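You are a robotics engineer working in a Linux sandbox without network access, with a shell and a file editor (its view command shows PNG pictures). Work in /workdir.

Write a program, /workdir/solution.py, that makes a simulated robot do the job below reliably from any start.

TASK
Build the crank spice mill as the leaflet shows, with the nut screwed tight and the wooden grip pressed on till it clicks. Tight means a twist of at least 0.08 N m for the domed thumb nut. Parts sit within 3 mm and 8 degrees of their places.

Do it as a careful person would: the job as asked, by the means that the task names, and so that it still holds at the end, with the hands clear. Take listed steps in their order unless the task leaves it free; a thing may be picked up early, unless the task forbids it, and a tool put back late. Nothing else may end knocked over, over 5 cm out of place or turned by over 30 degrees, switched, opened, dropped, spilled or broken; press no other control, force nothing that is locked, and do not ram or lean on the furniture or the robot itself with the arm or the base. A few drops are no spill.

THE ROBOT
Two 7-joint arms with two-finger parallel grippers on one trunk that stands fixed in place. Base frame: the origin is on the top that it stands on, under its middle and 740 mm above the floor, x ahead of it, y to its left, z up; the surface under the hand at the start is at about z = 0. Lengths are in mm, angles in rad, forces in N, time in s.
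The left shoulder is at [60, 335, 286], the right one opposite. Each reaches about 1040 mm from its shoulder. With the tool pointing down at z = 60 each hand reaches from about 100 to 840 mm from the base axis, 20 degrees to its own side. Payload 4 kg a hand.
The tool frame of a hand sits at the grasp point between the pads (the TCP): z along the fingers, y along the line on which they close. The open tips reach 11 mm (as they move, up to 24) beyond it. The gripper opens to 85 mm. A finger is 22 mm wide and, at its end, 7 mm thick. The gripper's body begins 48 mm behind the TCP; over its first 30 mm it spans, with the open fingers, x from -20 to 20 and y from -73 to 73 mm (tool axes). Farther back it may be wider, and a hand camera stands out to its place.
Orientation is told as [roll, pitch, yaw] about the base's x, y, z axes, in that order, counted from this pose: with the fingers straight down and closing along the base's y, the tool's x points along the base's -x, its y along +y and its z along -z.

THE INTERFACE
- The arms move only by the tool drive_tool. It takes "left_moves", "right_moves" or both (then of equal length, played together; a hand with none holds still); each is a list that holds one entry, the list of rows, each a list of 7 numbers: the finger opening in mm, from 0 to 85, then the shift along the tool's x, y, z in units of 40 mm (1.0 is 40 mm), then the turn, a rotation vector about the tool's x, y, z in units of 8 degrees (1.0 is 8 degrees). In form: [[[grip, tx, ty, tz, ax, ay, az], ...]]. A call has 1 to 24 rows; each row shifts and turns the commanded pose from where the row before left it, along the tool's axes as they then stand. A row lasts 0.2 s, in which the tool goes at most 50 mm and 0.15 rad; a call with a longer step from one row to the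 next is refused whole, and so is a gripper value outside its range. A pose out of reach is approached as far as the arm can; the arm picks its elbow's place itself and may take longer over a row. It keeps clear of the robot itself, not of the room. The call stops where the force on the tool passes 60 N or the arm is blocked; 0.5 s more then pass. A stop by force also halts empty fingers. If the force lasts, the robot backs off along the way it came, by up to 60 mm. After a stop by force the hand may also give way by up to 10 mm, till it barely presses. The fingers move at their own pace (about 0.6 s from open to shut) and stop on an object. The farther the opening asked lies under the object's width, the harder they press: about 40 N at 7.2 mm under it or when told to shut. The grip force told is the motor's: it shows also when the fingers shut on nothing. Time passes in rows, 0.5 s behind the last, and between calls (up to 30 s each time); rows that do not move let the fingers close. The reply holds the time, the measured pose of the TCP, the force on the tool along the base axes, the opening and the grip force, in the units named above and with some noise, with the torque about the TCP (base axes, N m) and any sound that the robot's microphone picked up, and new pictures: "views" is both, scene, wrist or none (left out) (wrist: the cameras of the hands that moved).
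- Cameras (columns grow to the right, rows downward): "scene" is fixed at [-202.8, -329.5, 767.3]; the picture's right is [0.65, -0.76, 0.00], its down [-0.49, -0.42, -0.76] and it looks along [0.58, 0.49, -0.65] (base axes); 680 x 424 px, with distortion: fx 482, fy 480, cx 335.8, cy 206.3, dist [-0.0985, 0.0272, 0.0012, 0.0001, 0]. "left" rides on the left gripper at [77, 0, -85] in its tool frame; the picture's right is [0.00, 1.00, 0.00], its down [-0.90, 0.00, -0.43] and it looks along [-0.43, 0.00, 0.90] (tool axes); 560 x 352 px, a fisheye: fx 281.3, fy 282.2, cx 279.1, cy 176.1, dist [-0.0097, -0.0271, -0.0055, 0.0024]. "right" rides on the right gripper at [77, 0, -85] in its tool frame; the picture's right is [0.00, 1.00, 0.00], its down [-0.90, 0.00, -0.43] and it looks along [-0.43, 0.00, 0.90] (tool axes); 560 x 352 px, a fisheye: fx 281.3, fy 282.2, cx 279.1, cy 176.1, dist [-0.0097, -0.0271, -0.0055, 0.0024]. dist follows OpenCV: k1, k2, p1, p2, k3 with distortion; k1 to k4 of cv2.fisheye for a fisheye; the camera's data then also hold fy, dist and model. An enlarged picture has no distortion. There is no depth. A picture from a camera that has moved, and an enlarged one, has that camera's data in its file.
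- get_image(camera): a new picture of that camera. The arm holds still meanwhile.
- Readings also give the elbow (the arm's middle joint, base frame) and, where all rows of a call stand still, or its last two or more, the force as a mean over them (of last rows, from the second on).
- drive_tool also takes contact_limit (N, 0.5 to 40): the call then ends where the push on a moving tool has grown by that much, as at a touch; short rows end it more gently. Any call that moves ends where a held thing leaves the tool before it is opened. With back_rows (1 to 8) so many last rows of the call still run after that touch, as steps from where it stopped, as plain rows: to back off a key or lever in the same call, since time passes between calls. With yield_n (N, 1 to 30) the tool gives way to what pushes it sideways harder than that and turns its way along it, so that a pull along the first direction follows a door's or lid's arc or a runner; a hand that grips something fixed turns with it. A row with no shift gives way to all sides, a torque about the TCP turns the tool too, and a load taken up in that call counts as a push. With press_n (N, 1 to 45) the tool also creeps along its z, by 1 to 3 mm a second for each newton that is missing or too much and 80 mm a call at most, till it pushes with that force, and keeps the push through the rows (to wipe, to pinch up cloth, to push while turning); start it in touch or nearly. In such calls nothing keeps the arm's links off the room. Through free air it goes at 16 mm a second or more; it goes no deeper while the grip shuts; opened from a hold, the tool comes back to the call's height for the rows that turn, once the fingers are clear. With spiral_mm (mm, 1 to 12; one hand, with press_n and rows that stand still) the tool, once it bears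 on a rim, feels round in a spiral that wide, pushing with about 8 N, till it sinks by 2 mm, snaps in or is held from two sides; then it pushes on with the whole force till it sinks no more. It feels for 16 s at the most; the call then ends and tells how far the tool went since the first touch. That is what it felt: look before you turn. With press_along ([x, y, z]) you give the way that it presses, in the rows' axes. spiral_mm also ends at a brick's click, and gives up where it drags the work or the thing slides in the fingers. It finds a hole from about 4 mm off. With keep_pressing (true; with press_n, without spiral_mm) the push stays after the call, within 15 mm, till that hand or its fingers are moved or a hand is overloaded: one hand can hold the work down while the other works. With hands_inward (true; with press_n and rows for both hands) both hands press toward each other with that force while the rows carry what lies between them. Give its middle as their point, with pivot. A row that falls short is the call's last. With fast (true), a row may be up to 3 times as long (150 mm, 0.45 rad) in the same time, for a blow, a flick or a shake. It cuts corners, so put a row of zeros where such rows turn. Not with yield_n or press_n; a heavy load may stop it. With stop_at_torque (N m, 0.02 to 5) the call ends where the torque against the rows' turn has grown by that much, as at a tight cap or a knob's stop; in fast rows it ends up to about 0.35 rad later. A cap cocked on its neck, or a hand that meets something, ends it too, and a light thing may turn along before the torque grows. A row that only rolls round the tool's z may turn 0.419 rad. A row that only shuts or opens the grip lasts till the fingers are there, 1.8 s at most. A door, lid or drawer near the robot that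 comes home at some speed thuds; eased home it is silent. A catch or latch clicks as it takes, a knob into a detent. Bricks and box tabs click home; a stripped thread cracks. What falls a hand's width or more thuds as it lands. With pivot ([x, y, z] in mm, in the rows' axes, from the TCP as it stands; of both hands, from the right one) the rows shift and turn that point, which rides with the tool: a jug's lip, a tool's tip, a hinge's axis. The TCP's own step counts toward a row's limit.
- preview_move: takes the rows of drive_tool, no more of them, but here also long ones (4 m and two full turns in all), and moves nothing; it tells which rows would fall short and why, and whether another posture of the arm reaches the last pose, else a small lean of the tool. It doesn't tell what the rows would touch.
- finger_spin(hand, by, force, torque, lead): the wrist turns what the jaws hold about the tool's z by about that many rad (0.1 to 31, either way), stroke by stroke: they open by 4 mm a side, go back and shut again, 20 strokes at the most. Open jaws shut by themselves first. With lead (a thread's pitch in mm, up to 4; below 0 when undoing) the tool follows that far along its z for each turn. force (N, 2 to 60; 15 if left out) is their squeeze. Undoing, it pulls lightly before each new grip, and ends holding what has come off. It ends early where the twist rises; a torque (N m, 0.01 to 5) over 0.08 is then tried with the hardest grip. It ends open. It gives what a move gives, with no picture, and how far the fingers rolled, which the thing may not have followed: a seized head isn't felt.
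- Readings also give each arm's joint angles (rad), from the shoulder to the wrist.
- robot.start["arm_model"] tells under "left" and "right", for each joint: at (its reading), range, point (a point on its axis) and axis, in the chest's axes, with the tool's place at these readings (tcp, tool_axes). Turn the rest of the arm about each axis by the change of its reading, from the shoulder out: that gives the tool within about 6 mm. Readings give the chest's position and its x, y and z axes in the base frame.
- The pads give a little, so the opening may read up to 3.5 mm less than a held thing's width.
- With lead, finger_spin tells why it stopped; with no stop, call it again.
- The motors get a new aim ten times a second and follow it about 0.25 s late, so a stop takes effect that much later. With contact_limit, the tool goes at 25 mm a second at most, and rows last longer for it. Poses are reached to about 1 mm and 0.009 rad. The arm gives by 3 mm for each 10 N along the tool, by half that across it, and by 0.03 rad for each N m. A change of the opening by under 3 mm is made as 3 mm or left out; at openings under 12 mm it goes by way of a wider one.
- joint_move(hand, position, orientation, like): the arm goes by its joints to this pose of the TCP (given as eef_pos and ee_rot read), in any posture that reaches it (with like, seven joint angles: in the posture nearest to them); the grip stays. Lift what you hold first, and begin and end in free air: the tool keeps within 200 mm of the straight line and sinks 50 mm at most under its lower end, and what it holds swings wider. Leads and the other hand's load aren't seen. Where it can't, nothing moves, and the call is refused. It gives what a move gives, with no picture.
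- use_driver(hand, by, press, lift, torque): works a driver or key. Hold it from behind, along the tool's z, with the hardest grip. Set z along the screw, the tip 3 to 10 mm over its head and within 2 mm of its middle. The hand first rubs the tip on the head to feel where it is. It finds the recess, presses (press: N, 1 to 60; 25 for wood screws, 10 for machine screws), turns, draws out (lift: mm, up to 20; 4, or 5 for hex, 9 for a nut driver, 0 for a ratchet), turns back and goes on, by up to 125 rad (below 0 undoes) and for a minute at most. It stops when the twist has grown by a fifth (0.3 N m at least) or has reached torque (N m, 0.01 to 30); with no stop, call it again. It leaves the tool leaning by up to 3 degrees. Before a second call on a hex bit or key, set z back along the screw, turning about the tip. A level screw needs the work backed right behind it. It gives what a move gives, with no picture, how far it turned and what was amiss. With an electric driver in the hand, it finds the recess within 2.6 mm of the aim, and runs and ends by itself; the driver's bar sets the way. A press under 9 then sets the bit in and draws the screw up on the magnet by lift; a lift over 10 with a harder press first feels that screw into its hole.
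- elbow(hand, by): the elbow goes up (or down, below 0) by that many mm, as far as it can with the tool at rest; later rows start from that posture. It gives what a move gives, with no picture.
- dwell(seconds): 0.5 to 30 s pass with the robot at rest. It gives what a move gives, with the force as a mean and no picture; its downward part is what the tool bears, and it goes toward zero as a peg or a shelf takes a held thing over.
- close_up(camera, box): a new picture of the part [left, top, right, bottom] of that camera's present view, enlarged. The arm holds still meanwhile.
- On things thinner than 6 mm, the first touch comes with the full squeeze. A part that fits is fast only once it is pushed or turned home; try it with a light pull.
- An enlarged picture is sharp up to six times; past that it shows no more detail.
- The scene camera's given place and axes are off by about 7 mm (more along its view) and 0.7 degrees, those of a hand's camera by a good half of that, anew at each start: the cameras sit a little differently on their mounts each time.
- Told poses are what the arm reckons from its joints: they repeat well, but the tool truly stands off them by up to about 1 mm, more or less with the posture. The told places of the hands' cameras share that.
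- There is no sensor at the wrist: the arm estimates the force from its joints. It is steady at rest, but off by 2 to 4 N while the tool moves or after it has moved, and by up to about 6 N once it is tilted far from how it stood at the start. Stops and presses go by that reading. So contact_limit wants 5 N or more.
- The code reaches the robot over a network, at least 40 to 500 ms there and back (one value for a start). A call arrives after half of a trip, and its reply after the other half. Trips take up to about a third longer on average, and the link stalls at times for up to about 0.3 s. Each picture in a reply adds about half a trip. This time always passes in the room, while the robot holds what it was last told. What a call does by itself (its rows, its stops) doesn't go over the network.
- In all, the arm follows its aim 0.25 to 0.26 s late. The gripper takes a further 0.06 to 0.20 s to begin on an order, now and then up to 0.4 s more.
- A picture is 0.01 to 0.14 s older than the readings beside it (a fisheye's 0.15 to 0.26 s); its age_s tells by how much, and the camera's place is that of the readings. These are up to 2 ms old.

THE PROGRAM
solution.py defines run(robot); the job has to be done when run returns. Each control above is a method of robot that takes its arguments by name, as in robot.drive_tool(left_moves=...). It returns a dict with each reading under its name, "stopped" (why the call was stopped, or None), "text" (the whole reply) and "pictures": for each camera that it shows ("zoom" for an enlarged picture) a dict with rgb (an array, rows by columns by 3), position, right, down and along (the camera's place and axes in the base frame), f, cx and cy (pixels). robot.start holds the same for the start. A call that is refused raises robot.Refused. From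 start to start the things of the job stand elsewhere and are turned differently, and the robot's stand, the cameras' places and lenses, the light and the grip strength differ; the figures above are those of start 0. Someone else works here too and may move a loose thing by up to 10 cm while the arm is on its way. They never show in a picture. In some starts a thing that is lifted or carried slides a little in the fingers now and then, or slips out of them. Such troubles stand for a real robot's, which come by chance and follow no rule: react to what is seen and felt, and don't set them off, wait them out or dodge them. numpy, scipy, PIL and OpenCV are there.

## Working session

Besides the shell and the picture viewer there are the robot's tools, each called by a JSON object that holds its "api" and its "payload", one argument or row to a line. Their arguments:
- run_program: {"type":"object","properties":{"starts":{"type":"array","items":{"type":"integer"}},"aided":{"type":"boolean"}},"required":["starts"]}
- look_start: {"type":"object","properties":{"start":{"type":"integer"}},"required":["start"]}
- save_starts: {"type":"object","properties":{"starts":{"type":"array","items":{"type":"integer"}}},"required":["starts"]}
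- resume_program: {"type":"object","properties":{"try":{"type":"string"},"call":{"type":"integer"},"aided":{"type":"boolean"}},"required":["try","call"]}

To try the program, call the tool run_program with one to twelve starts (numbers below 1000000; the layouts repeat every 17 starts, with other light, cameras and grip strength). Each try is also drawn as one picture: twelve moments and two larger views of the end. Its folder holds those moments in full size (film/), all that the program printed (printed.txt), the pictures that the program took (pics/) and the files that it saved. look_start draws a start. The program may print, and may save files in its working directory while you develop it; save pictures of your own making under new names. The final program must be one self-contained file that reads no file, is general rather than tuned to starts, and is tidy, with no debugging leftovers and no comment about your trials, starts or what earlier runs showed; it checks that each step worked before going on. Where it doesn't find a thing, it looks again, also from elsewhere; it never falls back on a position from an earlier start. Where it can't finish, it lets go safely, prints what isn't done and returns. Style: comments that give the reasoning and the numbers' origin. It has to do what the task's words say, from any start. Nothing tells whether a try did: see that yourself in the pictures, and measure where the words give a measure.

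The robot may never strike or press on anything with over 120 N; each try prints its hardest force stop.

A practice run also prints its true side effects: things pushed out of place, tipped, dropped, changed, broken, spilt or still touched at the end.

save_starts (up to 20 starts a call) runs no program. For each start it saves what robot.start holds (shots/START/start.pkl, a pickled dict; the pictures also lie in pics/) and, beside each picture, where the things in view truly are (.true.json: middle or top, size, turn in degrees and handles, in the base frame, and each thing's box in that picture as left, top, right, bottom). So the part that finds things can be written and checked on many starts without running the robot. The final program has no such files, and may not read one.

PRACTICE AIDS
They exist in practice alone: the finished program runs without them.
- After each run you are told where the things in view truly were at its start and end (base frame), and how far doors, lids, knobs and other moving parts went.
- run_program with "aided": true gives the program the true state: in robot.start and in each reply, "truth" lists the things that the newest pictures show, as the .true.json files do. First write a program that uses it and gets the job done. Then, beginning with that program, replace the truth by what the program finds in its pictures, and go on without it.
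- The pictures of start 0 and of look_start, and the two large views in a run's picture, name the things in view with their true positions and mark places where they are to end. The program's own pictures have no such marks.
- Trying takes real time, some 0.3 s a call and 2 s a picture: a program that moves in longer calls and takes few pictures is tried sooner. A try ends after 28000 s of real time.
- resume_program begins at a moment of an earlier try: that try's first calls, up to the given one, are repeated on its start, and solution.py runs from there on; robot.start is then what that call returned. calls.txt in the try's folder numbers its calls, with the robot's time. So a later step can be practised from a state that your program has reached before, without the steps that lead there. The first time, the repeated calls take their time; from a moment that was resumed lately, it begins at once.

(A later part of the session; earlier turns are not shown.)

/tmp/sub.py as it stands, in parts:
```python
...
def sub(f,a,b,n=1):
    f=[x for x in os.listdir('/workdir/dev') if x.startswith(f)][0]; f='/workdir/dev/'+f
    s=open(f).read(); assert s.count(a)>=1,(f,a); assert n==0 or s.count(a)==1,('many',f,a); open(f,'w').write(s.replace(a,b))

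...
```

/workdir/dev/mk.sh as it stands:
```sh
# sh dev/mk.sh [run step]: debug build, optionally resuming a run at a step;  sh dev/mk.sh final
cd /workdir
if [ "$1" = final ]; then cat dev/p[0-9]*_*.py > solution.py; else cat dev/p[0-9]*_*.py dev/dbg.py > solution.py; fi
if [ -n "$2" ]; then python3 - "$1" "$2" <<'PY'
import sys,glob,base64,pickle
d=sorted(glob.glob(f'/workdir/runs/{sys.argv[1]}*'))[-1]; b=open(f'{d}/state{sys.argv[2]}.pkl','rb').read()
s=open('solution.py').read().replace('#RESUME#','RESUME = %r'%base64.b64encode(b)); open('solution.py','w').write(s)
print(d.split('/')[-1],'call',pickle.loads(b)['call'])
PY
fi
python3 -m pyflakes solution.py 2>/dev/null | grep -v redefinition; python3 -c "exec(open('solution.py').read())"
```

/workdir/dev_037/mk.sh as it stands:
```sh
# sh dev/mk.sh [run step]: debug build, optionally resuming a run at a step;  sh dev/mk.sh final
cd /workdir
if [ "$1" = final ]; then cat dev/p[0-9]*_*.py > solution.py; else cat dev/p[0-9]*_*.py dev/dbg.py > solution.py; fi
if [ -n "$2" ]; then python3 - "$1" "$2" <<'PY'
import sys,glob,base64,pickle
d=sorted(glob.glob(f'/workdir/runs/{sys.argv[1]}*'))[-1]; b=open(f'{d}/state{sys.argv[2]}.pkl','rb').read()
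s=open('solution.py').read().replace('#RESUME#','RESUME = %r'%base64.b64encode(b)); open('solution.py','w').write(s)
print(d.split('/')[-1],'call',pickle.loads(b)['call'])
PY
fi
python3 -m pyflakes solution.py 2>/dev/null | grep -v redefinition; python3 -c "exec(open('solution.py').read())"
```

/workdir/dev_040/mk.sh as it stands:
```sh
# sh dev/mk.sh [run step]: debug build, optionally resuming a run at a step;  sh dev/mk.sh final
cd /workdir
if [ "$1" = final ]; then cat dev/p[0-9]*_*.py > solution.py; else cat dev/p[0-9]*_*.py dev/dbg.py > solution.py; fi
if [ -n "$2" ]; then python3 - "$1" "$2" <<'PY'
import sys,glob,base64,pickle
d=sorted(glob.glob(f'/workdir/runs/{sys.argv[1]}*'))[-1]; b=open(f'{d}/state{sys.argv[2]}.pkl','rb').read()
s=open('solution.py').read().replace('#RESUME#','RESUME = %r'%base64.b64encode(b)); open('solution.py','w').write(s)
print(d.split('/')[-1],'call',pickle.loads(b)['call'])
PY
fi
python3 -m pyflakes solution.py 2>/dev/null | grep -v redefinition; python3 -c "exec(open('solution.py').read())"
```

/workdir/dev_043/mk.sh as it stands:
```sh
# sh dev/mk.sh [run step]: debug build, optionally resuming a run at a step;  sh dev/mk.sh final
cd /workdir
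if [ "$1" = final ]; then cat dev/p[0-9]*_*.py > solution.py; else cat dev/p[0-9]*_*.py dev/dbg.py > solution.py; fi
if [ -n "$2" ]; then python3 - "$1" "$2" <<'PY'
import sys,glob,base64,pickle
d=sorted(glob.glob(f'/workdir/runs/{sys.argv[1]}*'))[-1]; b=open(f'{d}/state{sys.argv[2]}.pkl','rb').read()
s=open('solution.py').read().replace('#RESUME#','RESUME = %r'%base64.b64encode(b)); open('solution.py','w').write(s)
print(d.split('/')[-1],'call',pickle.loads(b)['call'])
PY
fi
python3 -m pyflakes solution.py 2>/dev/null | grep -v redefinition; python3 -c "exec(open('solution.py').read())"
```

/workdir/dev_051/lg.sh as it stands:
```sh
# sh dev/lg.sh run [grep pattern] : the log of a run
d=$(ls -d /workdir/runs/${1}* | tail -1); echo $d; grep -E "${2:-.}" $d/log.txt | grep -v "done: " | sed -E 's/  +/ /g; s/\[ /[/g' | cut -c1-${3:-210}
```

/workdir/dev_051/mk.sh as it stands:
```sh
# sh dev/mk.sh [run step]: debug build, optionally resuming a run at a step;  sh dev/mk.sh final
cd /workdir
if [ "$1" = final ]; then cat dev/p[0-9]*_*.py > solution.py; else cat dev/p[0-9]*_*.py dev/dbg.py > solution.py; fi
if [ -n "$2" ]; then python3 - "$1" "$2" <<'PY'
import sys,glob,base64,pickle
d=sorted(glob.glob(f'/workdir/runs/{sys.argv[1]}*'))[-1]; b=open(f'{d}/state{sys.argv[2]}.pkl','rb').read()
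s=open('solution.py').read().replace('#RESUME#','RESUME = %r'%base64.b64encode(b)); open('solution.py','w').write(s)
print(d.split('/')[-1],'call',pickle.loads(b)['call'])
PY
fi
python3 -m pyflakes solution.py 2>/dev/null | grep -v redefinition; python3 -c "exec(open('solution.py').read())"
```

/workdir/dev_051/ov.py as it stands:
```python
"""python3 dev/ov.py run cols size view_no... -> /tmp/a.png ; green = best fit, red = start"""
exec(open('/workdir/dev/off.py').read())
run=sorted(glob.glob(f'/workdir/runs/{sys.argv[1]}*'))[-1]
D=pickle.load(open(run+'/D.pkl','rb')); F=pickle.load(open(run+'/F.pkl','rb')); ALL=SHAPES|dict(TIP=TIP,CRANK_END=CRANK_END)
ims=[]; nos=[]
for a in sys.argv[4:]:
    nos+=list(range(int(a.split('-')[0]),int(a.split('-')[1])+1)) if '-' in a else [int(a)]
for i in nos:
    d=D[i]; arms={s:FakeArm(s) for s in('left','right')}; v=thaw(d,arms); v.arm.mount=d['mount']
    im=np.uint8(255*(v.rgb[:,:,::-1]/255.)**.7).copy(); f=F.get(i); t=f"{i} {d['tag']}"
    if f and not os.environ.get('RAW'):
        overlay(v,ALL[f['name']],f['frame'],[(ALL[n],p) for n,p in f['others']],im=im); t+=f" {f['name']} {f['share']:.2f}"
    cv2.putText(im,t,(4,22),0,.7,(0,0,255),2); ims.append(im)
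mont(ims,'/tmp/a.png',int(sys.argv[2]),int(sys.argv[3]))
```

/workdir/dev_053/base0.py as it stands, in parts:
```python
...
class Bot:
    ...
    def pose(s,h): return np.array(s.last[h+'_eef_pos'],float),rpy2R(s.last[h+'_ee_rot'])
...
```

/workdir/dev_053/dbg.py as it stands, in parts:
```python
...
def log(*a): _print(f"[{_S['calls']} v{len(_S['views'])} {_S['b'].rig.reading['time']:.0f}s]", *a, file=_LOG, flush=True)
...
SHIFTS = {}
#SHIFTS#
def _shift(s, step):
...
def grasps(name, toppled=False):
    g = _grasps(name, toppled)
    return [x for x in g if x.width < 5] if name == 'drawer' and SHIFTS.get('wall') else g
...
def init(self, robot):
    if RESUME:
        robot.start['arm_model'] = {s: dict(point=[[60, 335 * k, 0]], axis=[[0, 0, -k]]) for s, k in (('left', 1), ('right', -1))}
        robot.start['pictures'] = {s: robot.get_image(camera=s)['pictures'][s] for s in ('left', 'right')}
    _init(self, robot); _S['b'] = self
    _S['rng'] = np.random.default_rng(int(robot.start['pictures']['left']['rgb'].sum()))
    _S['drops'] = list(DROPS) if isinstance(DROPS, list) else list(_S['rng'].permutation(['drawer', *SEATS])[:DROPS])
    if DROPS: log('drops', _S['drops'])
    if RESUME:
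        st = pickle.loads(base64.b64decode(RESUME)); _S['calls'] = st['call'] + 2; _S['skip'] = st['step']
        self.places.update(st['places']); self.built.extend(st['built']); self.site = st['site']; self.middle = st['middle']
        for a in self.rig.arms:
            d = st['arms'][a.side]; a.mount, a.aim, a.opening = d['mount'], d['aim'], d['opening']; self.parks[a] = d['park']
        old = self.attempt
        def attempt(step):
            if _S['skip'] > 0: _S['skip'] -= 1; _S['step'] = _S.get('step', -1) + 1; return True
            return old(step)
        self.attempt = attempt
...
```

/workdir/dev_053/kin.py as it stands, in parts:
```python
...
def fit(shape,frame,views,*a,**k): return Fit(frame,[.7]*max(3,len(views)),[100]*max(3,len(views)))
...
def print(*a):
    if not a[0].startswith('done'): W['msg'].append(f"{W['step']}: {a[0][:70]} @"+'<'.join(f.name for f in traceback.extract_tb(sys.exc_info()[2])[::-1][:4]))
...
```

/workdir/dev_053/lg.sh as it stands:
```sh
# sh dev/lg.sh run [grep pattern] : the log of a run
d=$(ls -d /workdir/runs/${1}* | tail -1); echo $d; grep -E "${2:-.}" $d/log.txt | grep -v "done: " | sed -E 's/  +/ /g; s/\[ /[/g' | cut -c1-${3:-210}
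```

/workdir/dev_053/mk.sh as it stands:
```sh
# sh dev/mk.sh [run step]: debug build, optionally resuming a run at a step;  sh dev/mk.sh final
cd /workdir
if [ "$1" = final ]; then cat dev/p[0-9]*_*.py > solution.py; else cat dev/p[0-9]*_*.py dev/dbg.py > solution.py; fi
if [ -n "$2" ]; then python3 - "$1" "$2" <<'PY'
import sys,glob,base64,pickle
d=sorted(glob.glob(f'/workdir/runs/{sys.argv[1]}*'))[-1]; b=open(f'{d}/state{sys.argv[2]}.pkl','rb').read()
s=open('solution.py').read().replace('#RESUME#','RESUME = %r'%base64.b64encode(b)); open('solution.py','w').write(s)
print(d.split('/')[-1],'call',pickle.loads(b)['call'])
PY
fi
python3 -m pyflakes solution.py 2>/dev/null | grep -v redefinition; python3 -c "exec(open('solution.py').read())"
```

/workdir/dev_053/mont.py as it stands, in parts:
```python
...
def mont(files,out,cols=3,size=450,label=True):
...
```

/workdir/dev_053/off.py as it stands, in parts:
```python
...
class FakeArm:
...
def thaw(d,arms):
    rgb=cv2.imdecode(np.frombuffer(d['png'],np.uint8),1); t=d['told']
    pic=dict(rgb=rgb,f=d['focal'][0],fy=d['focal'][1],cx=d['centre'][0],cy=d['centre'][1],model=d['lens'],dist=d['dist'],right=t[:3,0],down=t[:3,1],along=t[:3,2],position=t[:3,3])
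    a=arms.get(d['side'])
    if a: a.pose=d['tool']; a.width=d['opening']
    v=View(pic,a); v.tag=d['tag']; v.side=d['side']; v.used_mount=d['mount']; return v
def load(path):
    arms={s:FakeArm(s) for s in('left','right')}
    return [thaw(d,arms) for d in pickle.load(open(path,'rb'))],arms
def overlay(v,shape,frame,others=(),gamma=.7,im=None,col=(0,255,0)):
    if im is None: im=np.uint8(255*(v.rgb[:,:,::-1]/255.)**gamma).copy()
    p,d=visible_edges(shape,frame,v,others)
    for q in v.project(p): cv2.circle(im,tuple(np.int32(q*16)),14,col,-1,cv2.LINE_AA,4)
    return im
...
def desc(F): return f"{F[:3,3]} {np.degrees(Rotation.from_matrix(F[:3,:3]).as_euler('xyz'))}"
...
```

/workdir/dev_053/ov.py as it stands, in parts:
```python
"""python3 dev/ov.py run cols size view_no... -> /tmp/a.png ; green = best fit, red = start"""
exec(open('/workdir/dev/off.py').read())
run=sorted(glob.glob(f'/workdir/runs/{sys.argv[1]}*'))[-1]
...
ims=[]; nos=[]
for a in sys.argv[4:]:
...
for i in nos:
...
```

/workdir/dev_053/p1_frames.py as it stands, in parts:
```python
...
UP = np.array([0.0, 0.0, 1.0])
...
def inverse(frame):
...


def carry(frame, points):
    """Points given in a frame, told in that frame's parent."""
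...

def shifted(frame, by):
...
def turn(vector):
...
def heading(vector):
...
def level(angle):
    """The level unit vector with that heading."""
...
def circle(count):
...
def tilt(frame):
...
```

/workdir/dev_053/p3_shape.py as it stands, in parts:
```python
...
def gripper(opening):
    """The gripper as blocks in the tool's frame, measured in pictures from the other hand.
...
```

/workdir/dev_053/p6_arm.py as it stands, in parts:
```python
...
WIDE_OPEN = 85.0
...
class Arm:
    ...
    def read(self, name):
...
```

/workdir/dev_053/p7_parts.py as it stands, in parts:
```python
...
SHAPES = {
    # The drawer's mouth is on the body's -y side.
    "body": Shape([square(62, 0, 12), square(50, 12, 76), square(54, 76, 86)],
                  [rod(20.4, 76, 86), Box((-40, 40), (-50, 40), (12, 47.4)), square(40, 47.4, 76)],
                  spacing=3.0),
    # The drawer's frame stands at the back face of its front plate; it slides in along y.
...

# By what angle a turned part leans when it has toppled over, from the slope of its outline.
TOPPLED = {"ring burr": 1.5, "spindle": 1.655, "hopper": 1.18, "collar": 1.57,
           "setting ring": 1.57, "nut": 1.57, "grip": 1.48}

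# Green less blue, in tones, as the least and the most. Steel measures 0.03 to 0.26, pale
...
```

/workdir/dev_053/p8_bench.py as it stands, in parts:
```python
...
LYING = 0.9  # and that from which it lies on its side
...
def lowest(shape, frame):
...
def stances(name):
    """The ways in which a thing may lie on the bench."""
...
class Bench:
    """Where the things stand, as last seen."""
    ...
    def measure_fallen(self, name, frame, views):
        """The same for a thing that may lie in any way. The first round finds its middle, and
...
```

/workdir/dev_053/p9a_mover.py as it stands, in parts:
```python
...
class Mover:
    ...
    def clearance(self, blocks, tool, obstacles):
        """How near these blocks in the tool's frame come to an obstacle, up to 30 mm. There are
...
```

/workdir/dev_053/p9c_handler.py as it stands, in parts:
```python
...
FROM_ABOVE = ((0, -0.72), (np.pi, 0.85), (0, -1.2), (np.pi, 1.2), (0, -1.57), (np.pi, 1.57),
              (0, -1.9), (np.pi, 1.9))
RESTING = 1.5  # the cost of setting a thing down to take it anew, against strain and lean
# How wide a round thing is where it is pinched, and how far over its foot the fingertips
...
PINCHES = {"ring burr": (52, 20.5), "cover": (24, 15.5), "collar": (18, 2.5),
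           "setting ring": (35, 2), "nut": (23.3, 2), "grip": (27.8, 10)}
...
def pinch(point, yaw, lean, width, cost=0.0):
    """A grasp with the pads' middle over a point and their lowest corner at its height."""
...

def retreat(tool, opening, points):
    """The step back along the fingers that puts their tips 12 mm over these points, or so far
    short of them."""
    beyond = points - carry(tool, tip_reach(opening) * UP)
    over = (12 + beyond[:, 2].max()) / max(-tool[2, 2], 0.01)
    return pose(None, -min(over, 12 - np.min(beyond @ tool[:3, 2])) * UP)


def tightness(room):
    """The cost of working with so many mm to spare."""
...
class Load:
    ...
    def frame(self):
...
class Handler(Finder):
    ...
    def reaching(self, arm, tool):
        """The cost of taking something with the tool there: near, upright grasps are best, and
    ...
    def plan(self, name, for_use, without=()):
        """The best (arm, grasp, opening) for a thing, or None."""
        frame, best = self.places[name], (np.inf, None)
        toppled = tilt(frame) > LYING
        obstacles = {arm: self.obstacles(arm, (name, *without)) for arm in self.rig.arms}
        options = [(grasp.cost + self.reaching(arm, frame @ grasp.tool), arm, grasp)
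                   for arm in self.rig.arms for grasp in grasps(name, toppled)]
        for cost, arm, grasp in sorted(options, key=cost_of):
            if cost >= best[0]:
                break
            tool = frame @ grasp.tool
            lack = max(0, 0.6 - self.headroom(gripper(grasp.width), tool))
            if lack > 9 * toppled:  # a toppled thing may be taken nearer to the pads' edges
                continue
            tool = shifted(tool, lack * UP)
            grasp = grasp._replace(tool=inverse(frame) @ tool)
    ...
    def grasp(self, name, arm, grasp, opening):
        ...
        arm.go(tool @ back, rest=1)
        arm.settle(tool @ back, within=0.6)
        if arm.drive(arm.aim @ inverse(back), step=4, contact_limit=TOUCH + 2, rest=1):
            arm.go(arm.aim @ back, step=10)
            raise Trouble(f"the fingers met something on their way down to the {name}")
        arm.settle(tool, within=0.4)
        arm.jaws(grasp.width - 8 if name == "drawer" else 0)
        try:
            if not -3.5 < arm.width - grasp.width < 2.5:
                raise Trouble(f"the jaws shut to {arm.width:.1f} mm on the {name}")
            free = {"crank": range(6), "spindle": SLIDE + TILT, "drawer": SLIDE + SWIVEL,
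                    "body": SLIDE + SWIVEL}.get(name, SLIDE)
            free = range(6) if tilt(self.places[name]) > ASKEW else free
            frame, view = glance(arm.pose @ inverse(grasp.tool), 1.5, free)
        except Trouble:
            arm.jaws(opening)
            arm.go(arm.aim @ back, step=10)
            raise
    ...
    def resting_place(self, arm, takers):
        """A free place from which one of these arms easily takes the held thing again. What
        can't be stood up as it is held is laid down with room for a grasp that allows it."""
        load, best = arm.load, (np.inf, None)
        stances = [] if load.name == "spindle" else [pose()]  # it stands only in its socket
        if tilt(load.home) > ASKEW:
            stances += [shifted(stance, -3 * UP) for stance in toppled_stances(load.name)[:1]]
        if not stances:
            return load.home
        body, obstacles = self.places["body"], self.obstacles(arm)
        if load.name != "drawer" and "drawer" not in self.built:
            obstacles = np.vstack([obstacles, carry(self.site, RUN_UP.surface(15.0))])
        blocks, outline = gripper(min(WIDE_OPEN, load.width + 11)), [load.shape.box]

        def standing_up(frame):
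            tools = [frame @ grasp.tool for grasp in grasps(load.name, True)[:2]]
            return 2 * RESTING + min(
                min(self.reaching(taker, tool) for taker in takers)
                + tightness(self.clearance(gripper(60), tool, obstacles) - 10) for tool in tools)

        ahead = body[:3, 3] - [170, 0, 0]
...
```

```bash
cd /workdir; OMP_NUM_THREADS=1 python3 dev/ov.py 054_start160 3 420 126-128 133-135; sh dev/lg.sh 054_start161 'STEP|not where|round|seek|inspect.*False' 130 | head -40; cat dev/p8_bench.py
```

```text
/workdir/runs/054_start161
[0 v0 0s] STEP 0 real 0s
[77 v38 159s] inspect left crank False [0.11 0.13 0.15] [232.1 530.7 8.8][104.8 2.9 -90.7] 
[77 v38 159s] the crank is not where it was
[77 v38 159s] seek crank
[77 v38 159s] round crank [231.38 529.48 0. ] 
[88 v43 190s] inspect left crank False [0.15 0.16 0.16] [224.1 331.4 5.6][110.9 0.9 90.9] 
[94 v46 201s] inspect left crank False [0.15 0.17 0.16] [226.7 461.8 8.8][103.8 5.5 96. ] 
[94 v46 201s] round crank [200. 499.58 0. ] 
[104 v51 234s] inspect left crank False [0.09 0.09 0.1 ] [360.1 307.4 -4. ][-135.6 -20.2 12.5] 
[110 v54 245s] inspect left crank False [0.12 0.12 0.13] [231.8 413.5 9.9][-104.8 3.6 90. ] 
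[110 v54 245s] round crank [380. 569.58 0. ] 
[121 v59 278s] inspect left crank False [0.12 0.12 0.14] [233.3 392.5 4.7][-72.6 0.1 90.2] 
[127 v62 291s] inspect left crank False [0.15 0.22 0.09] [230.3 463.3 20.7][-119.2 -5.3 -87. ] 
[127 v62 291s] round crank [40. 619.58 0. ] 
[138 v67 328s] inspect left crank False [0.17 0.18 0.13] [236.3 483.5 10.6][82.4 0.2 -112.2] 
[144 v70 340s] inspect left crank False [0.15 0.14 0.15] [235.8 512.7 6.8][85.1 -7.3 -104.6] 
[144 v70 340s] round crank [200. 289.58 0. ] 
[159 v75 382s] inspect left crank False [0.13 0.1 0.11] [222.1 475.2 -9.6][-26.1 0.7 -90. ] 
[167 v78 399s] inspect right crank False [0.19 0.24 0.22] [254.9 62.9 3.1][-128. 2.1 -0.5] 
[167 v78 399s] round crank [440. 399.58 0. ] 
[179 v83 434s] inspect left crank False [0.11 0.14 0.11] [224.7 508.2 -20.1][65.9 -14.1 -107.8] 
[185 v86 445s] inspect left crank False [0.12 0.15 0.11] [217.4 419.7 5.1][173.7 -10.5 85.2] 
[185 v86 445s] round crank [60. 349.58 0. ] 
[196 v91 471s] inspect left crank False [0.17 0.16 0.2 ] [214.6 389. -17.6][-113.5 -18. -82.3] 
[202 v94 482s] inspect left crank False [0.14 0.15 0.14] [210.7 436.8 23.6][-7.3 25.3 75.4] 
[202 v94 482s] round crank [520. 499.58 0. ] 
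[213 v99 522s] inspect left crank False [0.19 0.19 0.1 ] [521.8 482.9 -0.5][-133.2 -3.5 -77.2] 
[219 v102 536s] inspect left crank False [0.13 0.12 0.11] [523.3 491. -3.5][-109.8 2.8 -84.8] 
[219 v102 536s] round crank [200. 169.58 0. ] 
[234 v107 593s] inspect left crank False [0.11 0.13 0.25] [413.5 69.7 22.1][130. 3.8 -178.4] 
[240 v110 606s] inspect left crank False [0.1 0.09 0.26] [268.2 72.5 26.3][-109.8 -4.6 1.7] 
[246 v113 619s] inspect left crank False [0.14 0.12 0.16] [314.3 66.6 38.1][-108.9 14.9 16.5] 
[256 v116 641s] inspect right crank False [0.15 0.15 0.25] [333.1 119.5 103. ][101.2 3.9 158.8] 
[256 v116 641s] round crank [200. 169.58 0. ] 
[269 v121 683s] inspect left crank False [0.1 0.14 0.15] [344.2 307.3 2.2][88.4 12.7 159.3] 
[275 v124 696s] inspect left crank False [0.1 0.12 0.15] [354.4 309.7 9. ][101.9 -10.1 175.5] 
[282 v127 712s] inspect left crank False [0.15 0.19 0.14] [364.9 95.8 109.6][112.5 27.7 170.4] 
[288 v130 725s] inspect left crank False [0.14 0.13 0.21] [369.5 93.6 37. ][109.6 -1.6 -160.2] 
[288 v130 725s] round crank [345.26 168.99 0. ] 
# ======================================================================================
# What is known of the bench
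# ======================================================================================

ASKEW = 0.1  # the tilt from which a thing no longer counts as standing
LYING = 0.9  # and that from which it lies on its side
# The share of its edges from which a thing is worth a closer look, counts as seen where it
# is expected, counts as found, and does so even in an odd colour, as polished metal may have.
# Close up, things give 0.43 and more, and look-alikes 0.31.
GLIMPSED, SIGHTED, CERTAIN, PLAIN = 0.25, 0.3, 0.37, 0.55
NEAR_EDGE = -30.0  # the bench ends just behind the robot's mast


def lowest(shape, frame):
    return carry(frame, shape.cloud)[:, 2].min()


def best_views(views, point, count=4):
    """The views that look down on a point most steeply."""
    def merit(view):
        pixel = view.project(point)
        clear = sample(clear_pixels(view), pixel[None, None])[0, 0] * view.shows(pixel)
        return clear * unit(view.camera[:3, 3] - point)[2]
    return [view for view in sorted(views, key=merit, reverse=True)[:count] if merit(view) > 0.3]


def colours_fit(name, frame, views):
    """Whether most of what the views show at that place has the thing's colour."""
    if name not in HUES:
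        return True
    points = carry(frame, SHAPES[name].top)
    if tilt(frame) > LYING:
        points = carry(frame, SHAPES[name].cloud)
        points = points[points[:, 2] >= np.percentile(points[:, 2], 75)]
    _, green, blue = np.vstack([sample(tones(view), view.project(points)[None])[0]
                                for view in views]).T
    least, most = HUES[name]
    return np.mean((least < green - blue) & (green - blue < most)
                   & (green < LIGHTEST.get(name, np.inf))) > 0.55


def stances(name):
    """The ways in which a thing may lie on the bench."""
    if name == "crank":  # flat, across something, or with either end up on a rim
        return [pose(turn([0, pitch, 0]), height * UP)
                for height, pitch in ((2, 0), (13, 0), (2, -0.3), (18, 0.25))]
    if name in FURNITURE:  # half a turn on from here, these face the robot
        return [pose(about_z(np.pi))]
    return [pose(None, 0 * UP if name == "body" else 3 * UP)]


def toppled_stances(name):
    """The ways in which a thing may lie after a fall, beside those."""
    turns = [(0, TOPPLED[name], 0)] if name in TOPPLED else []
    turns += [(-1.7, 0, 0), (1.7, 0, 0)] * (name == "crank")
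    frames = [pose(turn(vector)) for vector in turns]
    return [shifted(frame, (3 - lowest(SHAPES[name], frame)) * UP) for frame in frames]


def readings(name, frame):
    """The poses that a rough sighting of a thing could also stand for."""
    def about(point, *turns):
        return [frame @ pose(rotation, point) @ pose(None, np.negative(point))
                for rotation in turns]

    if name == "crank":  # it may lie on a rim, on a rest or on another part
        return about([38, 0, 3], *(about_z(end) @ turn([0, pitch, 0]) @ turn([roll, 0, 0])
                                   for end in (0, np.pi) for roll, pitch in
                                   ((0, 0), (0, 0.3), (0, -0.3), (0.7, 0), (-0.7, 0))))
    if name == "leaflet":  # its long level edges tell little of where it ends
        return [frame @ pose(None, [aside, 0, 0]) for aside in range(-210, 211, 15)]
    if name == "drawer":
        return [frame, *about([0, 36, 0], about_z(np.pi)), *about([0, 42, 0], about_z(np.pi))]
    return [frame]


class Bench:
    """Where the things stand, as last seen."""

    def __init__(self):
        self.places = {}
        self.built = []  # the parts that are on the mill
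        self.upset = set()  # the things that may have fallen or been knocked over
        self.socket = None  # where the spindle stood; what held it looks much like the collar

    def floor(self, point):
        """The height of what a thing would stand on there."""
        for name in self.places.keys() & TRAYS:
            if np.all(np.abs(carry(inverse(self.places[name]), point)[:2]) < SHAPES[name].high[:2]):
                return TRAY_FLOOR
        return 0.0

    def neighbours(self, name, frame):
        """The things that may hide some of this one, as (shape, frame): the higher they stand
        over it, the farther off they may be."""
        found = []
        for other in self.places.keys() - {name, *FURNITURE}:
            place = self.places[other]
            if name == "body" and other in self.built:  # these are wherever the body is
                place = shifted(place, (frame - self.places[name])[:3, 3])
            apart = carry(place, SHAPES[other].middle) - carry(frame, SHAPES[name].middle)
            if np.hypot(*apart[:2]) - 0.7 * apart[2] < SHAPES[name].reach + SHAPES[other].reach:
                found.append((SHAPES[other], place))
        return found

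    def landing(self, name, frame):
        """The pose in which a thing that falls straight down from this one first strikes."""
        while True:
            points = carry(frame, SHAPES[name].cloud)
            if points[:, 2].min() < self.floor(points.mean(axis=0)) + 1 or any(
                    shape.holds(carry(inverse(place), points), 1.2).any()
                    for shape, place in self.neighbours(name, frame)):
                return frame
            frame = shifted(frame, -UP)

    def tumbles(self, name, frame):
        """The poses in which a thing that has fallen may have come to rest about there:
        upright, leaning on a rim or on another part, or on its side."""
        shape = SHAPES[name]
        over = carry(frame, shape.middle) + 12 * UP
        leans = [(0, 1), (0.22, 6), (TOPPLED.get(name, 0.5), 12)]
        turns = [turn(lean * level(bearing)) @ upright(frame, 0)[:3, :3]
                 for lean, count in leans for bearing in circle(count)]
        starts = [pose(axes, over - axes @ shape.middle) for axes in turns]
        return [self.landing(name, shifted(start, max(0, -lowest(shape, start)) * UP))
                for start in starts]

    def ruled_out(self, name, frame):
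        """Whether a thing with this pose would lie within another or off the bench, or be one
        of the drawings on the leaflet. That stands right behind the body and faces the robot."""
        if name == "leaflet":
            behind, aside, _ = frame[:3, 3] - self.places["body"][:3, 3]
            return behind < 80 or abs(aside) > 70 or frame[0, 1] < np.cos(0.2)
        if name in TRAYS:
            rim = carry(frame, SHAPES[name].cloud[::20])
            return np.mean([self.floor(point) > 0 for point in rim]) > 0.1
        if name == "collar" and self.socket is not None and gap(frame, self.socket)[0] < 12:
            return True
        points = carry(frame, SHAPES[name].top)
        if points[:, 0].mean() < NEAR_EDGE:
            return True
        if "leaflet" in self.places:
            aside, behind, _ = carry(inverse(self.places["leaflet"]), points.mean(axis=0))
            if abs(aside) > 540 or behind > (15 if abs(aside) < SHAPES["leaflet"].high[0] else 80):
                return True
        return any(np.mean(shape.holds(carry(inverse(place), points))) > 0.15
                   for shape, place in self.neighbours(name, frame))

    def measure(self, name, frames, views, doubt):
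        """The best fit of a thing that lies on the bench, from any of these poses."""
        shape, others = SHAPES[name], self.neighbours(name, frames[0])
        free, fits = SLIDE + SWIVEL * (name in PERIODS or name in self.upset), []
        for start in frames:
            if name == "crank":
                free = range(6)
            elif name not in FURNITURE and tilt(start) < ASKEW and start[2, 3] < 10:
                # It stands on the floor; the spindle's socket holds it 1 mm over that.
                start = upright(start, self.floor(carry(start, shape.middle)) + (name == "spindle"))
            fits.append(fit(shape, start, views, free, doubt, others))
        return max(fits, key=share_of)

    def measure_fallen(self, name, frame, views):
        """The same for a thing that may lie in any way. The first round finds its middle, and
        the second its attitude."""
        for doubt in (4.0, 2.0):
            found = self.measure(name, [frame, *self.tumbles(name, frame)], views, doubt)
            frame = found.frame
        freer = fit(SHAPES[name], frame, views, range(6), 2.0, self.neighbours(name, frame))
        if freer.share > found.share + 0.06:  # with more freedoms any shape fits a little better
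            found = freer
        if name not in PERIODS:  # a turned part is told with its y level
            axes = about_z(heading(found.frame[:3, 2])) @ turn([0, tilt(found.frame), 0])
            found.frame = pose(axes, found.frame[:3, 3])
        return found

    def sightings(self, name, chart):
        """Fits of a thing to the likeliest places on a chart, the best first: four places, or
        up to ten while none is certain, as a shaded rim may pass for a thing several times."""
        shape, found = SHAPES[name], []
        guesses = list(chart.guesses(shape, stances(name), PERIODS.get(name, 0)))
        if name in self.upset and toppled_stances(name):
            guesses += chart.guesses(shape, toppled_stances(name), 2 * np.pi)
        for score, frame in sorted(guesses, key=lambda guess: -guess[0]):
            views = best_views(chart.views, carry(frame, shape.middle))
            starts = [start for start in readings(name, frame) if not self.ruled_out(name, start)]
            if views and starts and colours_fit(name, frame, views):
                sighting = self.measure(name, starts, views, 4.0)
                if not self.ruled_out(name, sighting.frame):
                    found.append((score + sighting.share, sighting))
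            if len(found) >= (4 if any(each.share > CERTAIN for _, each in found) else 10):
                break
        return [sighting for _, sighting in sorted(found, key=lambda entry: -entry[0])]
```

View /tmp/a.png

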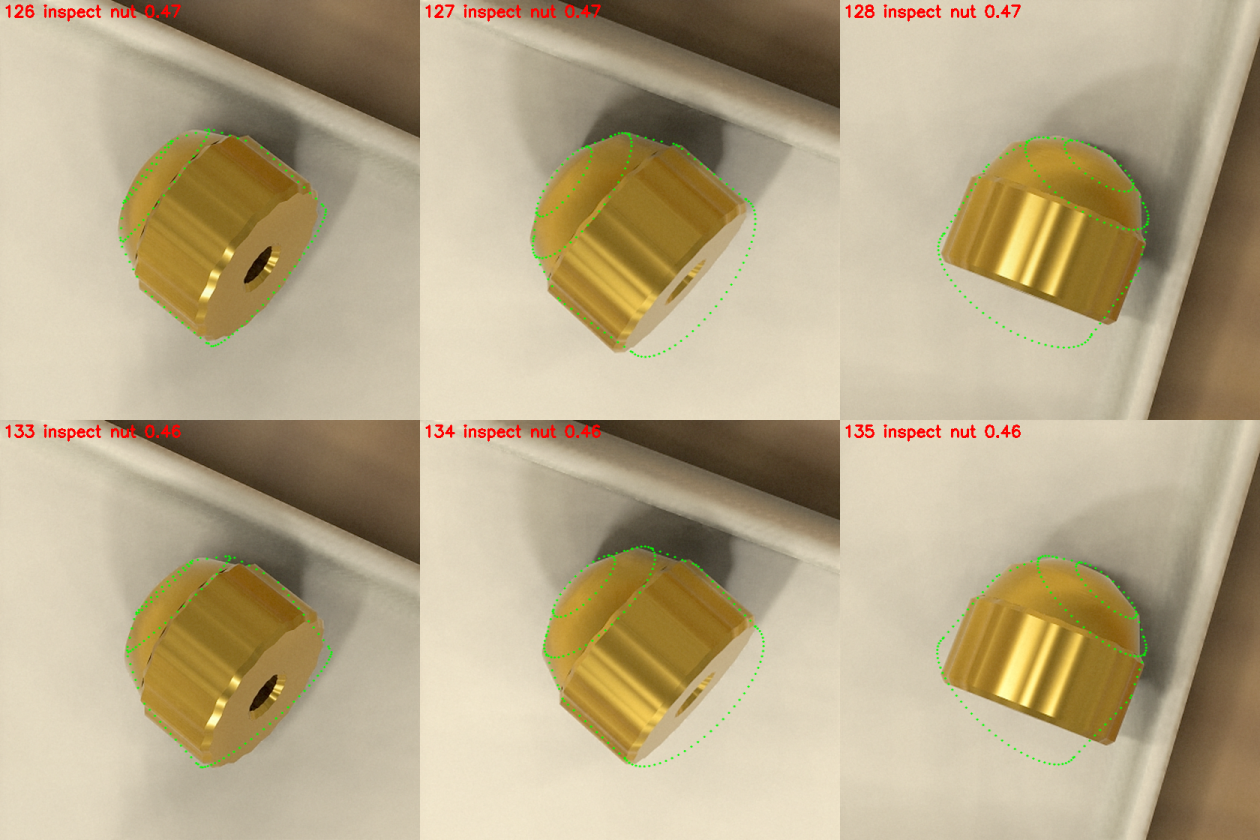

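```bash
cd /workdir; cat > /tmp/nut.py <<'E'
exec(open('/workdir/dev/off.py').read())
run='/workdir/runs/054_start160'
D=pickle.load(open(run+'/D.pkl','rb')); F=pickle.load(open(run+'/F.pkl','rb'))
arms={s:FakeArm(s) for s in('left','right')}
V=[thaw(D[i],arms) for i in (126,127,128)]; V[0].arm.mount=D[126]['mount']
sh=SHAPES['nut']; m=carry(F[126]['frame'],sh.middle); res=[]
for t in (1.57,1.8,2.0,2.3,2.6):
  for b in circle(12):
    R=turn(t*level(b)); f=fit(sh,pose(R,m-R@sh.middle),V,range(6),3.0); res.append(f)
res.sort(key=share_of,reverse=True)
for f in res[:5]: print(round(f.share,2),f.shares,'tilt',round(tilt(f.frame),2),'head',round(heading(f.frame[:3,2]),2),carry(f.frame,sh.middle),'low',round(lowest(sh,f.frame),1))
print('was',tilt(F[126]['frame']),heading(F[126]['frame'][:3,2]),m)
print(desc(D[128]['places']['crank tray']))
pickle.dump(res[0].frame,open('/tmp/nutframe.pkl','wb'))
mont([overlay(v,sh,res[0].frame) for v in V],'/tmp/a.png',3,330)
E
OMP_NUM_THREADS=1 python3 /tmp/nut.py; grep -n "def headroom" -A12 dev/p9a_mover.py; grep -n "def obstacles" -A22 dev/p9a_mover.py; grep -n "def clearance" -A14 dev/p9a_mover.py; grep -n "^def gripper" -A22 dev/p*.py | cut -d- -f3-; grep -n "^def tip_reach" -A6 dev/p*.py | cut -d- -f3-; grep -n "^def downward" -A6 dev/p*.py | cut -d- -f3-; sed -n 1,40p dev/kin.py | cut -c1-200
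```

```text
0.69 [0.69 0.66 0.72] tilt 2.04 head -0.21 [ 285.67 -215.1    14.44] low 3.1
0.68 [0.69 0.65 0.7 ] tilt 2.04 head -0.21 [ 285.64 -215.08   14.31] low 3.2
0.68 [0.69 0.65 0.7 ] tilt 2.04 head -0.21 [ 285.64 -215.06   14.3 ] low 3.0
0.68 [0.7  0.64 0.69] tilt 2.04 head -0.21 [ 285.64 -215.07   14.29] low 3.0
0.68 [0.68 0.65 0.7 ] tilt 2.04 head -0.21 [ 285.66 -215.1    14.37] low 3.1
was 1.5433993064564946 -0.33458049204487605 [ 285.76 -215.7    17.2 ]
[ 376.7  -134.71    0.  ] [  0.     0.   -90.08]
54:    def headroom(self, blocks, tool):
55-        """How high the lowest corner of these blocks is over the bench or a tray's floor."""
56-        corners = carry(tool, np.vstack([block.corners for block in blocks]))
57-        return min(corner[2] - self.bench.floor(corner)
58-                   for corner in corners[np.argsort(corners[:, 2])[:8]])
59-
60-    def hand(self, arm):
61-        """The gripper and what it holds, as blocks."""
62-        blocks = gripper(arm.width if arm.load else max(arm.opening, arm.width))
63-        return blocks + [arm.load.bounds()] if arm.load else blocks
64-
65-    def travel(self, arm, goal, opening=None):
66-        """Up, across and down to the goal, once the other hand is out of the way."""
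34:    def obstacles(self, arm, without=(), at_once=False):
35-        """Points on all that this hand could run into. Unless the other hand has to stay
36-        where it is, plans count on its being parked by then."""
37-        other = self.rig.other(arm)
38-        there = other.pose if other.needed or at_once else self.berth(other)
39-        clouds = self.pillars() + [carry(there, block.surface(10.0)) for block in self.hand(other)]
40-        clouds += [carry(frame, SHAPES[name].cloud) for name, frame in self.places.items()
41-                   if name not in without]
42-        return np.vstack(clouds)
43-
44-    def clearance(self, blocks, tool, obstacles):
45-        """How near these blocks in the tool's frame come to an obstacle, up to 30 mm. There are
46-        walls 195 mm behind the leaflet's foot, and 600 to 700 mm to the right of the work."""
47-        corners = np.vstack([block.corners for block in blocks])
48-        local = carry(inverse(tool), obstacles)
49-        near = local[np.all((local > corners.min(0) - 30) & (local < corners.max(0) + 30), axis=1)]
50-        x, y, _ = carry(tool, corners).T
51-        return min(self.places["leaflet"][0, 3] + 180 - x.max(), y.min() - (self.middle - 590),
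52-                   *(block.distance(near).min(initial=30.0) for block in blocks))
53-
54-    def headroom(self, blocks, tool):
55-        """How high the lowest corner of these blocks is over the bench or a tray's floor."""
56-        corners = carry(tool, np.vstack([block.corners for block in blocks]))
44:    def clearance(self, blocks, tool, obstacles):
45-        """How near these blocks in the tool's frame come to an obstacle, up to 30 mm. There are
46-        walls 195 mm behind the leaflet's foot, and 600 to 700 mm to the right of the work."""
47-        corners = np.vstack([block.corners for block in blocks])
48-        local = carry(inverse(tool), obstacles)
49-        near = local[np.all((local > corners.min(0) - 30) & (local < corners.max(0) + 30), axis=1)]
50-        x, y, _ = carry(tool, corners).T
51-        return min(self.places["leaflet"][0, 3] + 180 - x.max(), y.min() - (self.middle - 590),
52-                   *(block.distance(near).min(initial=30.0) for block in blocks))
53-
54-    def headroom(self, blocks, tool):
55-        """How high the lowest corner of these blocks is over the bench or a tray's floor."""
56-        corners = carry(tool, np.vstack([block.corners for block in blocks]))
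57-        return min(corner[2] - self.bench.floor(corner)
58-                   for corner in corners[np.argsort(corners[:, 2])[:8]])
dev/p3_shape.py:196:def gripper(opening):
    """The gripper as blocks in the tool's frame, measured in pictures from the other hand.
    First come the wrist, the block behind it and the camera, which its own camera can't see."""
    tip, half = tip_reach(opening), opening / 2
    blocks = [Box((-44, 44), (-44, 44), (-340, -98)), Box((-70, -35), (-19, 19), (-130, -83)),
              Box((35, 98), (-22, 22), (-130, -82)), Box((-20, 20), (-43, 43), (-100, -48))]
    # The links, as (inner y, outer y, z) from the finger back to the palm.
    links = np.linspace((half, half + 32, tip - 42),
                        (0, 63 + 0.1 * opening, -70 - 0.3 * opening), 5)
    for side in (-1, 1):
        blocks += [Box((-11, 11), (side * half, side * (half + 7)), (tip - 38, tip)),
                   Box((-8, 8), (side * half, side * (half + 14)), (tip - 45, tip - 6))]
        for lower, upper in zip(links, links[1:]):
            blocks.append(Box((-16, 16), (side * upper[0], side * max(lower[1], upper[1])),
                              (lower[2], upper[2])))
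    return blocks
dev/p3_shape.py:189:def tip_reach(opening):
    """How far the fingertips stand beyond the TCP: they swing on links 57 mm long, from
    11 mm when open to 24 mm when nearly shut."""
    return np.sqrt(57.0 ** 2 - (opening / 2 - 6.5) ** 2) - 33.3


@functools.lru_cache(maxsize=200)
dev/p1_frames.py:91:def downward(yaw, lean=0.0):
    """Tool axes with the fingers down, then leant about the line on which they close.
    A lean below 0 swings the fingertips ahead, away from the camera's side."""
    return about_z(yaw) @ turn([0, lean, 0]) @ FINGERS_DOWN


def blend(a, b, share):
"""kinematic dry run: python3 dev/kin.py layout... ; vision is replaced by the truth"""
exec(open('/workdir/dev/off.py').read())
from layouts import truths
import re, traceback, warnings; warnings.simplefilter("ignore")
W={}
class Refused(Exception): pass
class Fake:
    Refused=Refused
    def __init__(s,st):
        s.start=st; s.r={k:v for k,v in st.items() if k!='pictures'}; s.r['text']=''; s.t=0; s.n=0; s.worst=(0,''); s.stop={'left':0,'right':0}; s.notes=[]
    def put(s,side,F,first=False):
        a=getattr(s.b.rig,side); q,stretch=a.posture(F)
        old=np.array(s.r[side+'_joint angles'])*a.mirror
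        if not first: q[6]=old[6]+wrap(q[6]-old[6])
        s.r[side+'_eef_pos']=F[:3,3].tolist(); s.r[side+'_ee_rot']=Rotation.from_matrix(F[:3,:3]@FINGERS_DOWN).as_euler('xyz').tolist(); s.r[side+'_joint angles']=(q*a.mirror).tolist()
        if s.swung>=2:
            st=max(a.strain(F),(abs(q[6])-2.1)/.7)
            if st>s.worst[0]: s.worst=(round(float(st),2),side,W.get('step'),F[:3,3].round().tolist(),q.round(1).tolist(),round(stretch))
    swung=0
    def reply(s,**k): s.n+=1; return dict(s.r,stopped=None,time=s.t,pictures={})|k
    def drive_tool(s,**k):
        for side in('left','right'):
            if side+'_moves' in k:
                F=pose(Rotation.from_euler('xyz',s.r[side+'_ee_rot']).as_matrix()@FINGERS_DOWN,s.r[side+'_eef_pos'])
                for row in k[side+'_moves'][0]:
                    F=F@pose(turn(np.array(row[4:])*ROW_RAD),np.array(row[1:4])*ROW_MM); s.put(side,F); s.t+=.2
                    s.r[side+'_grip_width']=max(row[0],s.stop[side]) if row[0]<s.r[side+'_grip_width']+.01 else row[0]
                    if row[0]>s.stop[side]+3: pass
        s.t+=.9
        return s.reply(text='heard: snap')
    def joint_move(s,hand,position,orientation,like):
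        s.put(hand,pose(Rotation.from_euler('xyz',orientation).as_matrix()@FINGERS_DOWN,position),True); s.swung+=1; return s.reply()
    def elbow(s,**k): return s.reply()
    def finger_spin(s,hand,**k): s.r[hand+'_grip_width']=31; return s.reply(stopped='torque',**{'fingers rolled':3})
class V:
    def __init__(s,arm): s.arm=arm; s.tool=arm.pose; s.camera=arm.pose@arm.mount
Arm.snap=lambda s:V(s); Arm.zoom=lambda s,p:V(s)
def fit(shape,frame,views,*a,**k): return Fit(frame,[.7]*max(3,len(views)),[100]*max(3,len(views)))
colours_fit=lambda *a:True
class Chart:
```

View /tmp/a.png

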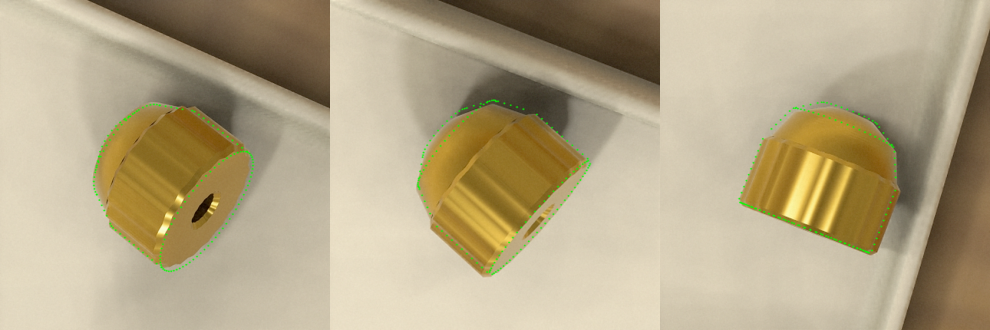

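```bash
cd /workdir; grep -n "TOPPLED\|toppled_stances" dev/p*.py dev/kin.py | cut -c1-150; cat > /tmp/e.py <<'E'
exec(open('/tmp/sub.py').read())
sub('p7', '''# By what angle a turned part leans when it has toppled over, from the slope of its outline.
TOPPLED = {"ring burr": 1.5, "spindle": 1.655, "hopper": 1.18, "collar": 1.57,
           "setting ring": 1.57, "nut": 1.57, "grip": 1.48}
''', '''# By what angles a turned part may lean when it has toppled over, from the slopes of its
# outline. The first is the likeliest.
TOPPLED = {"ring burr": (1.5, 1.24, np.pi), "spindle": (1.655,), "hopper": (1.18,),
           "collar": (1.57,), "setting ring": (1.57,), "nut": (1.57, 2.04, 2.55, np.pi),
           "grip": (1.48, 2.31, np.pi)}
''')
sub('p8', '''    """The ways in which a thing may lie after a fall, beside those."""
    turns = [(0, TOPPLED[name], 0)] if name in TOPPLED else []
''', '''    """The likeliest ways in which a thing may lie after a fall, beside those."""
    turns = [(0, TOPPLED[name][0], 0)] if name in TOPPLED else []
''')
sub('p8', '''        upright, leaning on a rim or on another part, or on its side."""''', '''        upright, leaning on a rim or on another part, or toppled over."""''')
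sub('p8', '''        leans = [(0, 1), (0.22, 6), (TOPPLED.get(name, 0.5), 12)]
''', '''        leans = [(0, 1), (0.22, 6)] + [(lean, 12 if lean < np.pi else 1)
                                       for lean in TOPPLED.get(name, [0.5])]
''')
sub('p9c', '''              (0, -1.9), (np.pi, 1.9))
''', '''              (0, -1.9), (np.pi, 1.9), (0, -2.4), (np.pi, 2.4))
''')
sub('p9c', '''def retreat(tool, opening, points):
''', '''def rough_grasps(name, frame):
    """The last resort for a turned part that has rolled against something: from straight above
    at any turn, best by its ends. It may turn in the jaws, and has to be set down again."""
    cloud, middle = carry(frame, SHAPES[name].cloud), carry(frame, SHAPES[name].middle)
    found = []
    for aside, depth in itertools.product(circle(16), (8, 4)):
        closing = heading(frame[:3, 2]) + aside
        across = (cloud - middle) @ level(closing)
        point = middle + (across.max() + across.min()) / 2 * level(closing) - depth * UP
        grasp = pinch(point, closing - np.pi / 2, 0.0, np.ptp(across),
                      4 * RESTING + abs(np.sin(2 * aside)) + 4 / depth)
        found.append(grasp._replace(tool=inverse(frame) @ grasp.tool))
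    return [grasp for grasp in found if grasp.width < WIDE_OPEN - 7]


def retreat(tool, opening, points):
''')
sub('p9c', '''        options = [(grasp.cost + self.reaching(arm, frame @ grasp.tool), arm, grasp)
                   for arm in self.rig.arms for grasp in grasps(name, toppled)]
''', '''        ways = grasps(name, toppled)
        ways += rough_grasps(name, frame) if toppled and name in PINCHES else []
        options = [(grasp.cost + self.reaching(arm, frame @ grasp.tool), arm, grasp)
                   for arm in self.rig.arms for grasp in ways]
''')
sub('p9c', '''            if not -3.5 < arm.width - grasp.width < 2.5:
''', '''            lying = tilt(self.places[name]) > LYING  # then it may turn its narrow way
            if not -max(3.5, 0.3 * grasp.width * lying) < arm.width - grasp.width < 2.5:
''')
sub('p9c', '''        """A free place from which one of these arms easily takes the held thing again. What
        can't be stood up as it is held is laid down with room for a grasp that allows it."""
''', '''        """A free place from which one of these arms easily takes the held thing again. What
        can't be stood up as it is held is laid down with room for a grasp that allows it, or
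        else just as it lay."""
''')
sub('p9c', '''        if not stances:
            return load.home
''', '''        if tilt(load.home) > LYING and load.name in PINCHES:
            as_it_lay = pose(load.home[:3, :3])
            stances.append(shifted(as_it_lay, -lowest(load.shape, as_it_lay) * UP))
        if not stances:
            return load.home
''')
sub('p9c', '''            return 2 * RESTING + min(
                min(self.reaching(taker, tool) for taker in takers)
                + tightness(self.clearance(gripper(60), tool, obstacles) - 10) for tool in tools)
''', '''            costs = [min(self.reaching(taker, tool) for taker in takers)
                     + tightness(self.clearance(gripper(60), tool, obstacles) - 10)
                     for tool in tools]
            return 2 * RESTING + min(4 * RESTING, *costs)
''')
E
python3 /tmp/e.py
cat > /tmp/pl.py <<'E'
exec(open('/workdir/dev/off.py').read())
run='/workdir/runs/054_start160'
D=pickle.load(open(run+'/D.pkl','rb')); F=pickle.load(open(run+'/F.pkl','rb'))
arms={s:FakeArm(s) for s in('left','right')}
V=[thaw(D[i],arms) for i in (126,127,128)]; V[0].arm.mount=D[126]['mount']
b=Bench(); b.places=dict(D[126]['places']); b.upset.add('nut'); t=time.time()
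f=b.measure_fallen('nut',F[126]['frame'],V); print(f.share,tilt(f.frame),heading(f.frame[:3,2]),carry(f.frame,SHAPES['nut'].middle),time.time()-t)
# all earlier measurements of fallen things: does the answer change?
for run in sorted(glob.glob('/workdir/runs/0[345]*')):
    if not os.path.exists(run+'/F.pkl') or 'not where it was' not in open(run+'/log.txt').read() or '054_start160' in run: continue
    F=pickle.load(open(run+'/F.pkl','rb')); D=None
    for i,f in F.items():
        if f['name'] in('nut','grip','ring burr') and len(f['shares'])==3 and f['share']>.37 and all(j in F and F[j]['share']==f['share'] for j in (i+1,i+2)):
            D=D or pickle.load(open(run+'/D.pkl','rb'))
            V=[thaw(D[j],arms) for j in (i,i+1,i+2)]; V[0].arm.mount=D[i]['mount']
            b=Bench(); b.places=dict(D[i]['places']); b.upset.add(f['name'])
            g=b.measure_fallen(f['name'],f['frame'],V)
            print(run[-12:],i,f['name'],'was %.2f tilt %.2f now %.2f tilt %.2f'%(f['share'],tilt(f['frame']),g.share,tilt(g.frame)),flush=True)
E
OMP_NUM_THREADS=1 timeout 560 python3 /tmp/pl.py 2>&1 | tail -40
```

```text
dev/p7_parts.py:81:TOPPLED = {"ring burr": 1.5, "spindle": 1.655, "hopper": 1.18, "collar": 1.57,
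dev/p8_bench.py:52:def toppled_stances(name):
dev/p8_bench.py:54:    turns = [(0, TOPPLED[name], 0)] if name in TOPPLED else []
dev/p8_bench.py:121:        leans = [(0, 1), (0.22, 6), (TOPPLED.get(name, 0.5), 12)]
dev/p8_bench.py:181:        if name in self.upset and toppled_stances(name):
dev/p8_bench.py:182:            guesses += chart.guesses(shape, toppled_stances(name), 2 * np.pi)
dev/p9c_handler.py:291:            stances += [shifted(stance, -3 * UP) for stance in toppled_stances(load.name)[:1]]
0.6863094938453963 2.040636776878347 -0.21083083676696623 [ 285.75 -215.04   14.65] 5.700750827789307
Traceback (most recent call last):
  File "/tmp/pl.py", line 14, in <module>
    D=D or pickle.load(open(run+'/D.pkl','rb'))
                       ~~~~^^^^^^^^^^^^^^^^^^^
FileNotFoundError: [Errno 2] No such file or directory: '/workdir/runs/031_start73/D.pkl'
```

```bash
cd /workdir; sed -i "s#not os.path.exists(run+'/F.pkl') or#not os.path.exists(run+'/D.pkl') or#" /tmp/pl.py; OMP_NUM_THREADS=1 timeout 560 python3 /tmp/pl.py 2>&1 | tail -30; sh dev/mk.sh 054_start160 10
```

```text
0.6863094938453963 2.040636776878347 -0.21083083676696623 [ 285.75 -215.04   14.65] 5.713921546936035
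054_start160 call 472
```

```bash
cd /workdir; sed -n '/^504/,+2p' runs/054_start160/calls.txt | cut -c1-100; python3 - <<'E'
s=open('dev/dbg.py').read()
s=s.replace("self.parks[a] = d['park']\n","self.parks[a] = d['park']\n            if SHIFTS.get('later'): a.aim, a.opening = a.pose, a.width\n")
open('dev/dbg.py','w').write(s)
E
sh dev/mk.sh 054_start160 10; sed -i "s/#SHIFTS#/SHIFTS = {'later': 1}/" solution.py; sed -n 503,508p runs/054_start160/calls.txt | cut -c1-100
```

```text
504 1061.6 s close_up
505 1065.9 s drive_tool
506 1068.9 s drive_tool
054_start160 call 472
503 1061.3 s elbow
504 1061.6 s close_up
505 1065.9 s drive_tool
506 1068.9 s drive_tool
507 1072.6 s drive_tool
508 1076.3 s drive_tool
```

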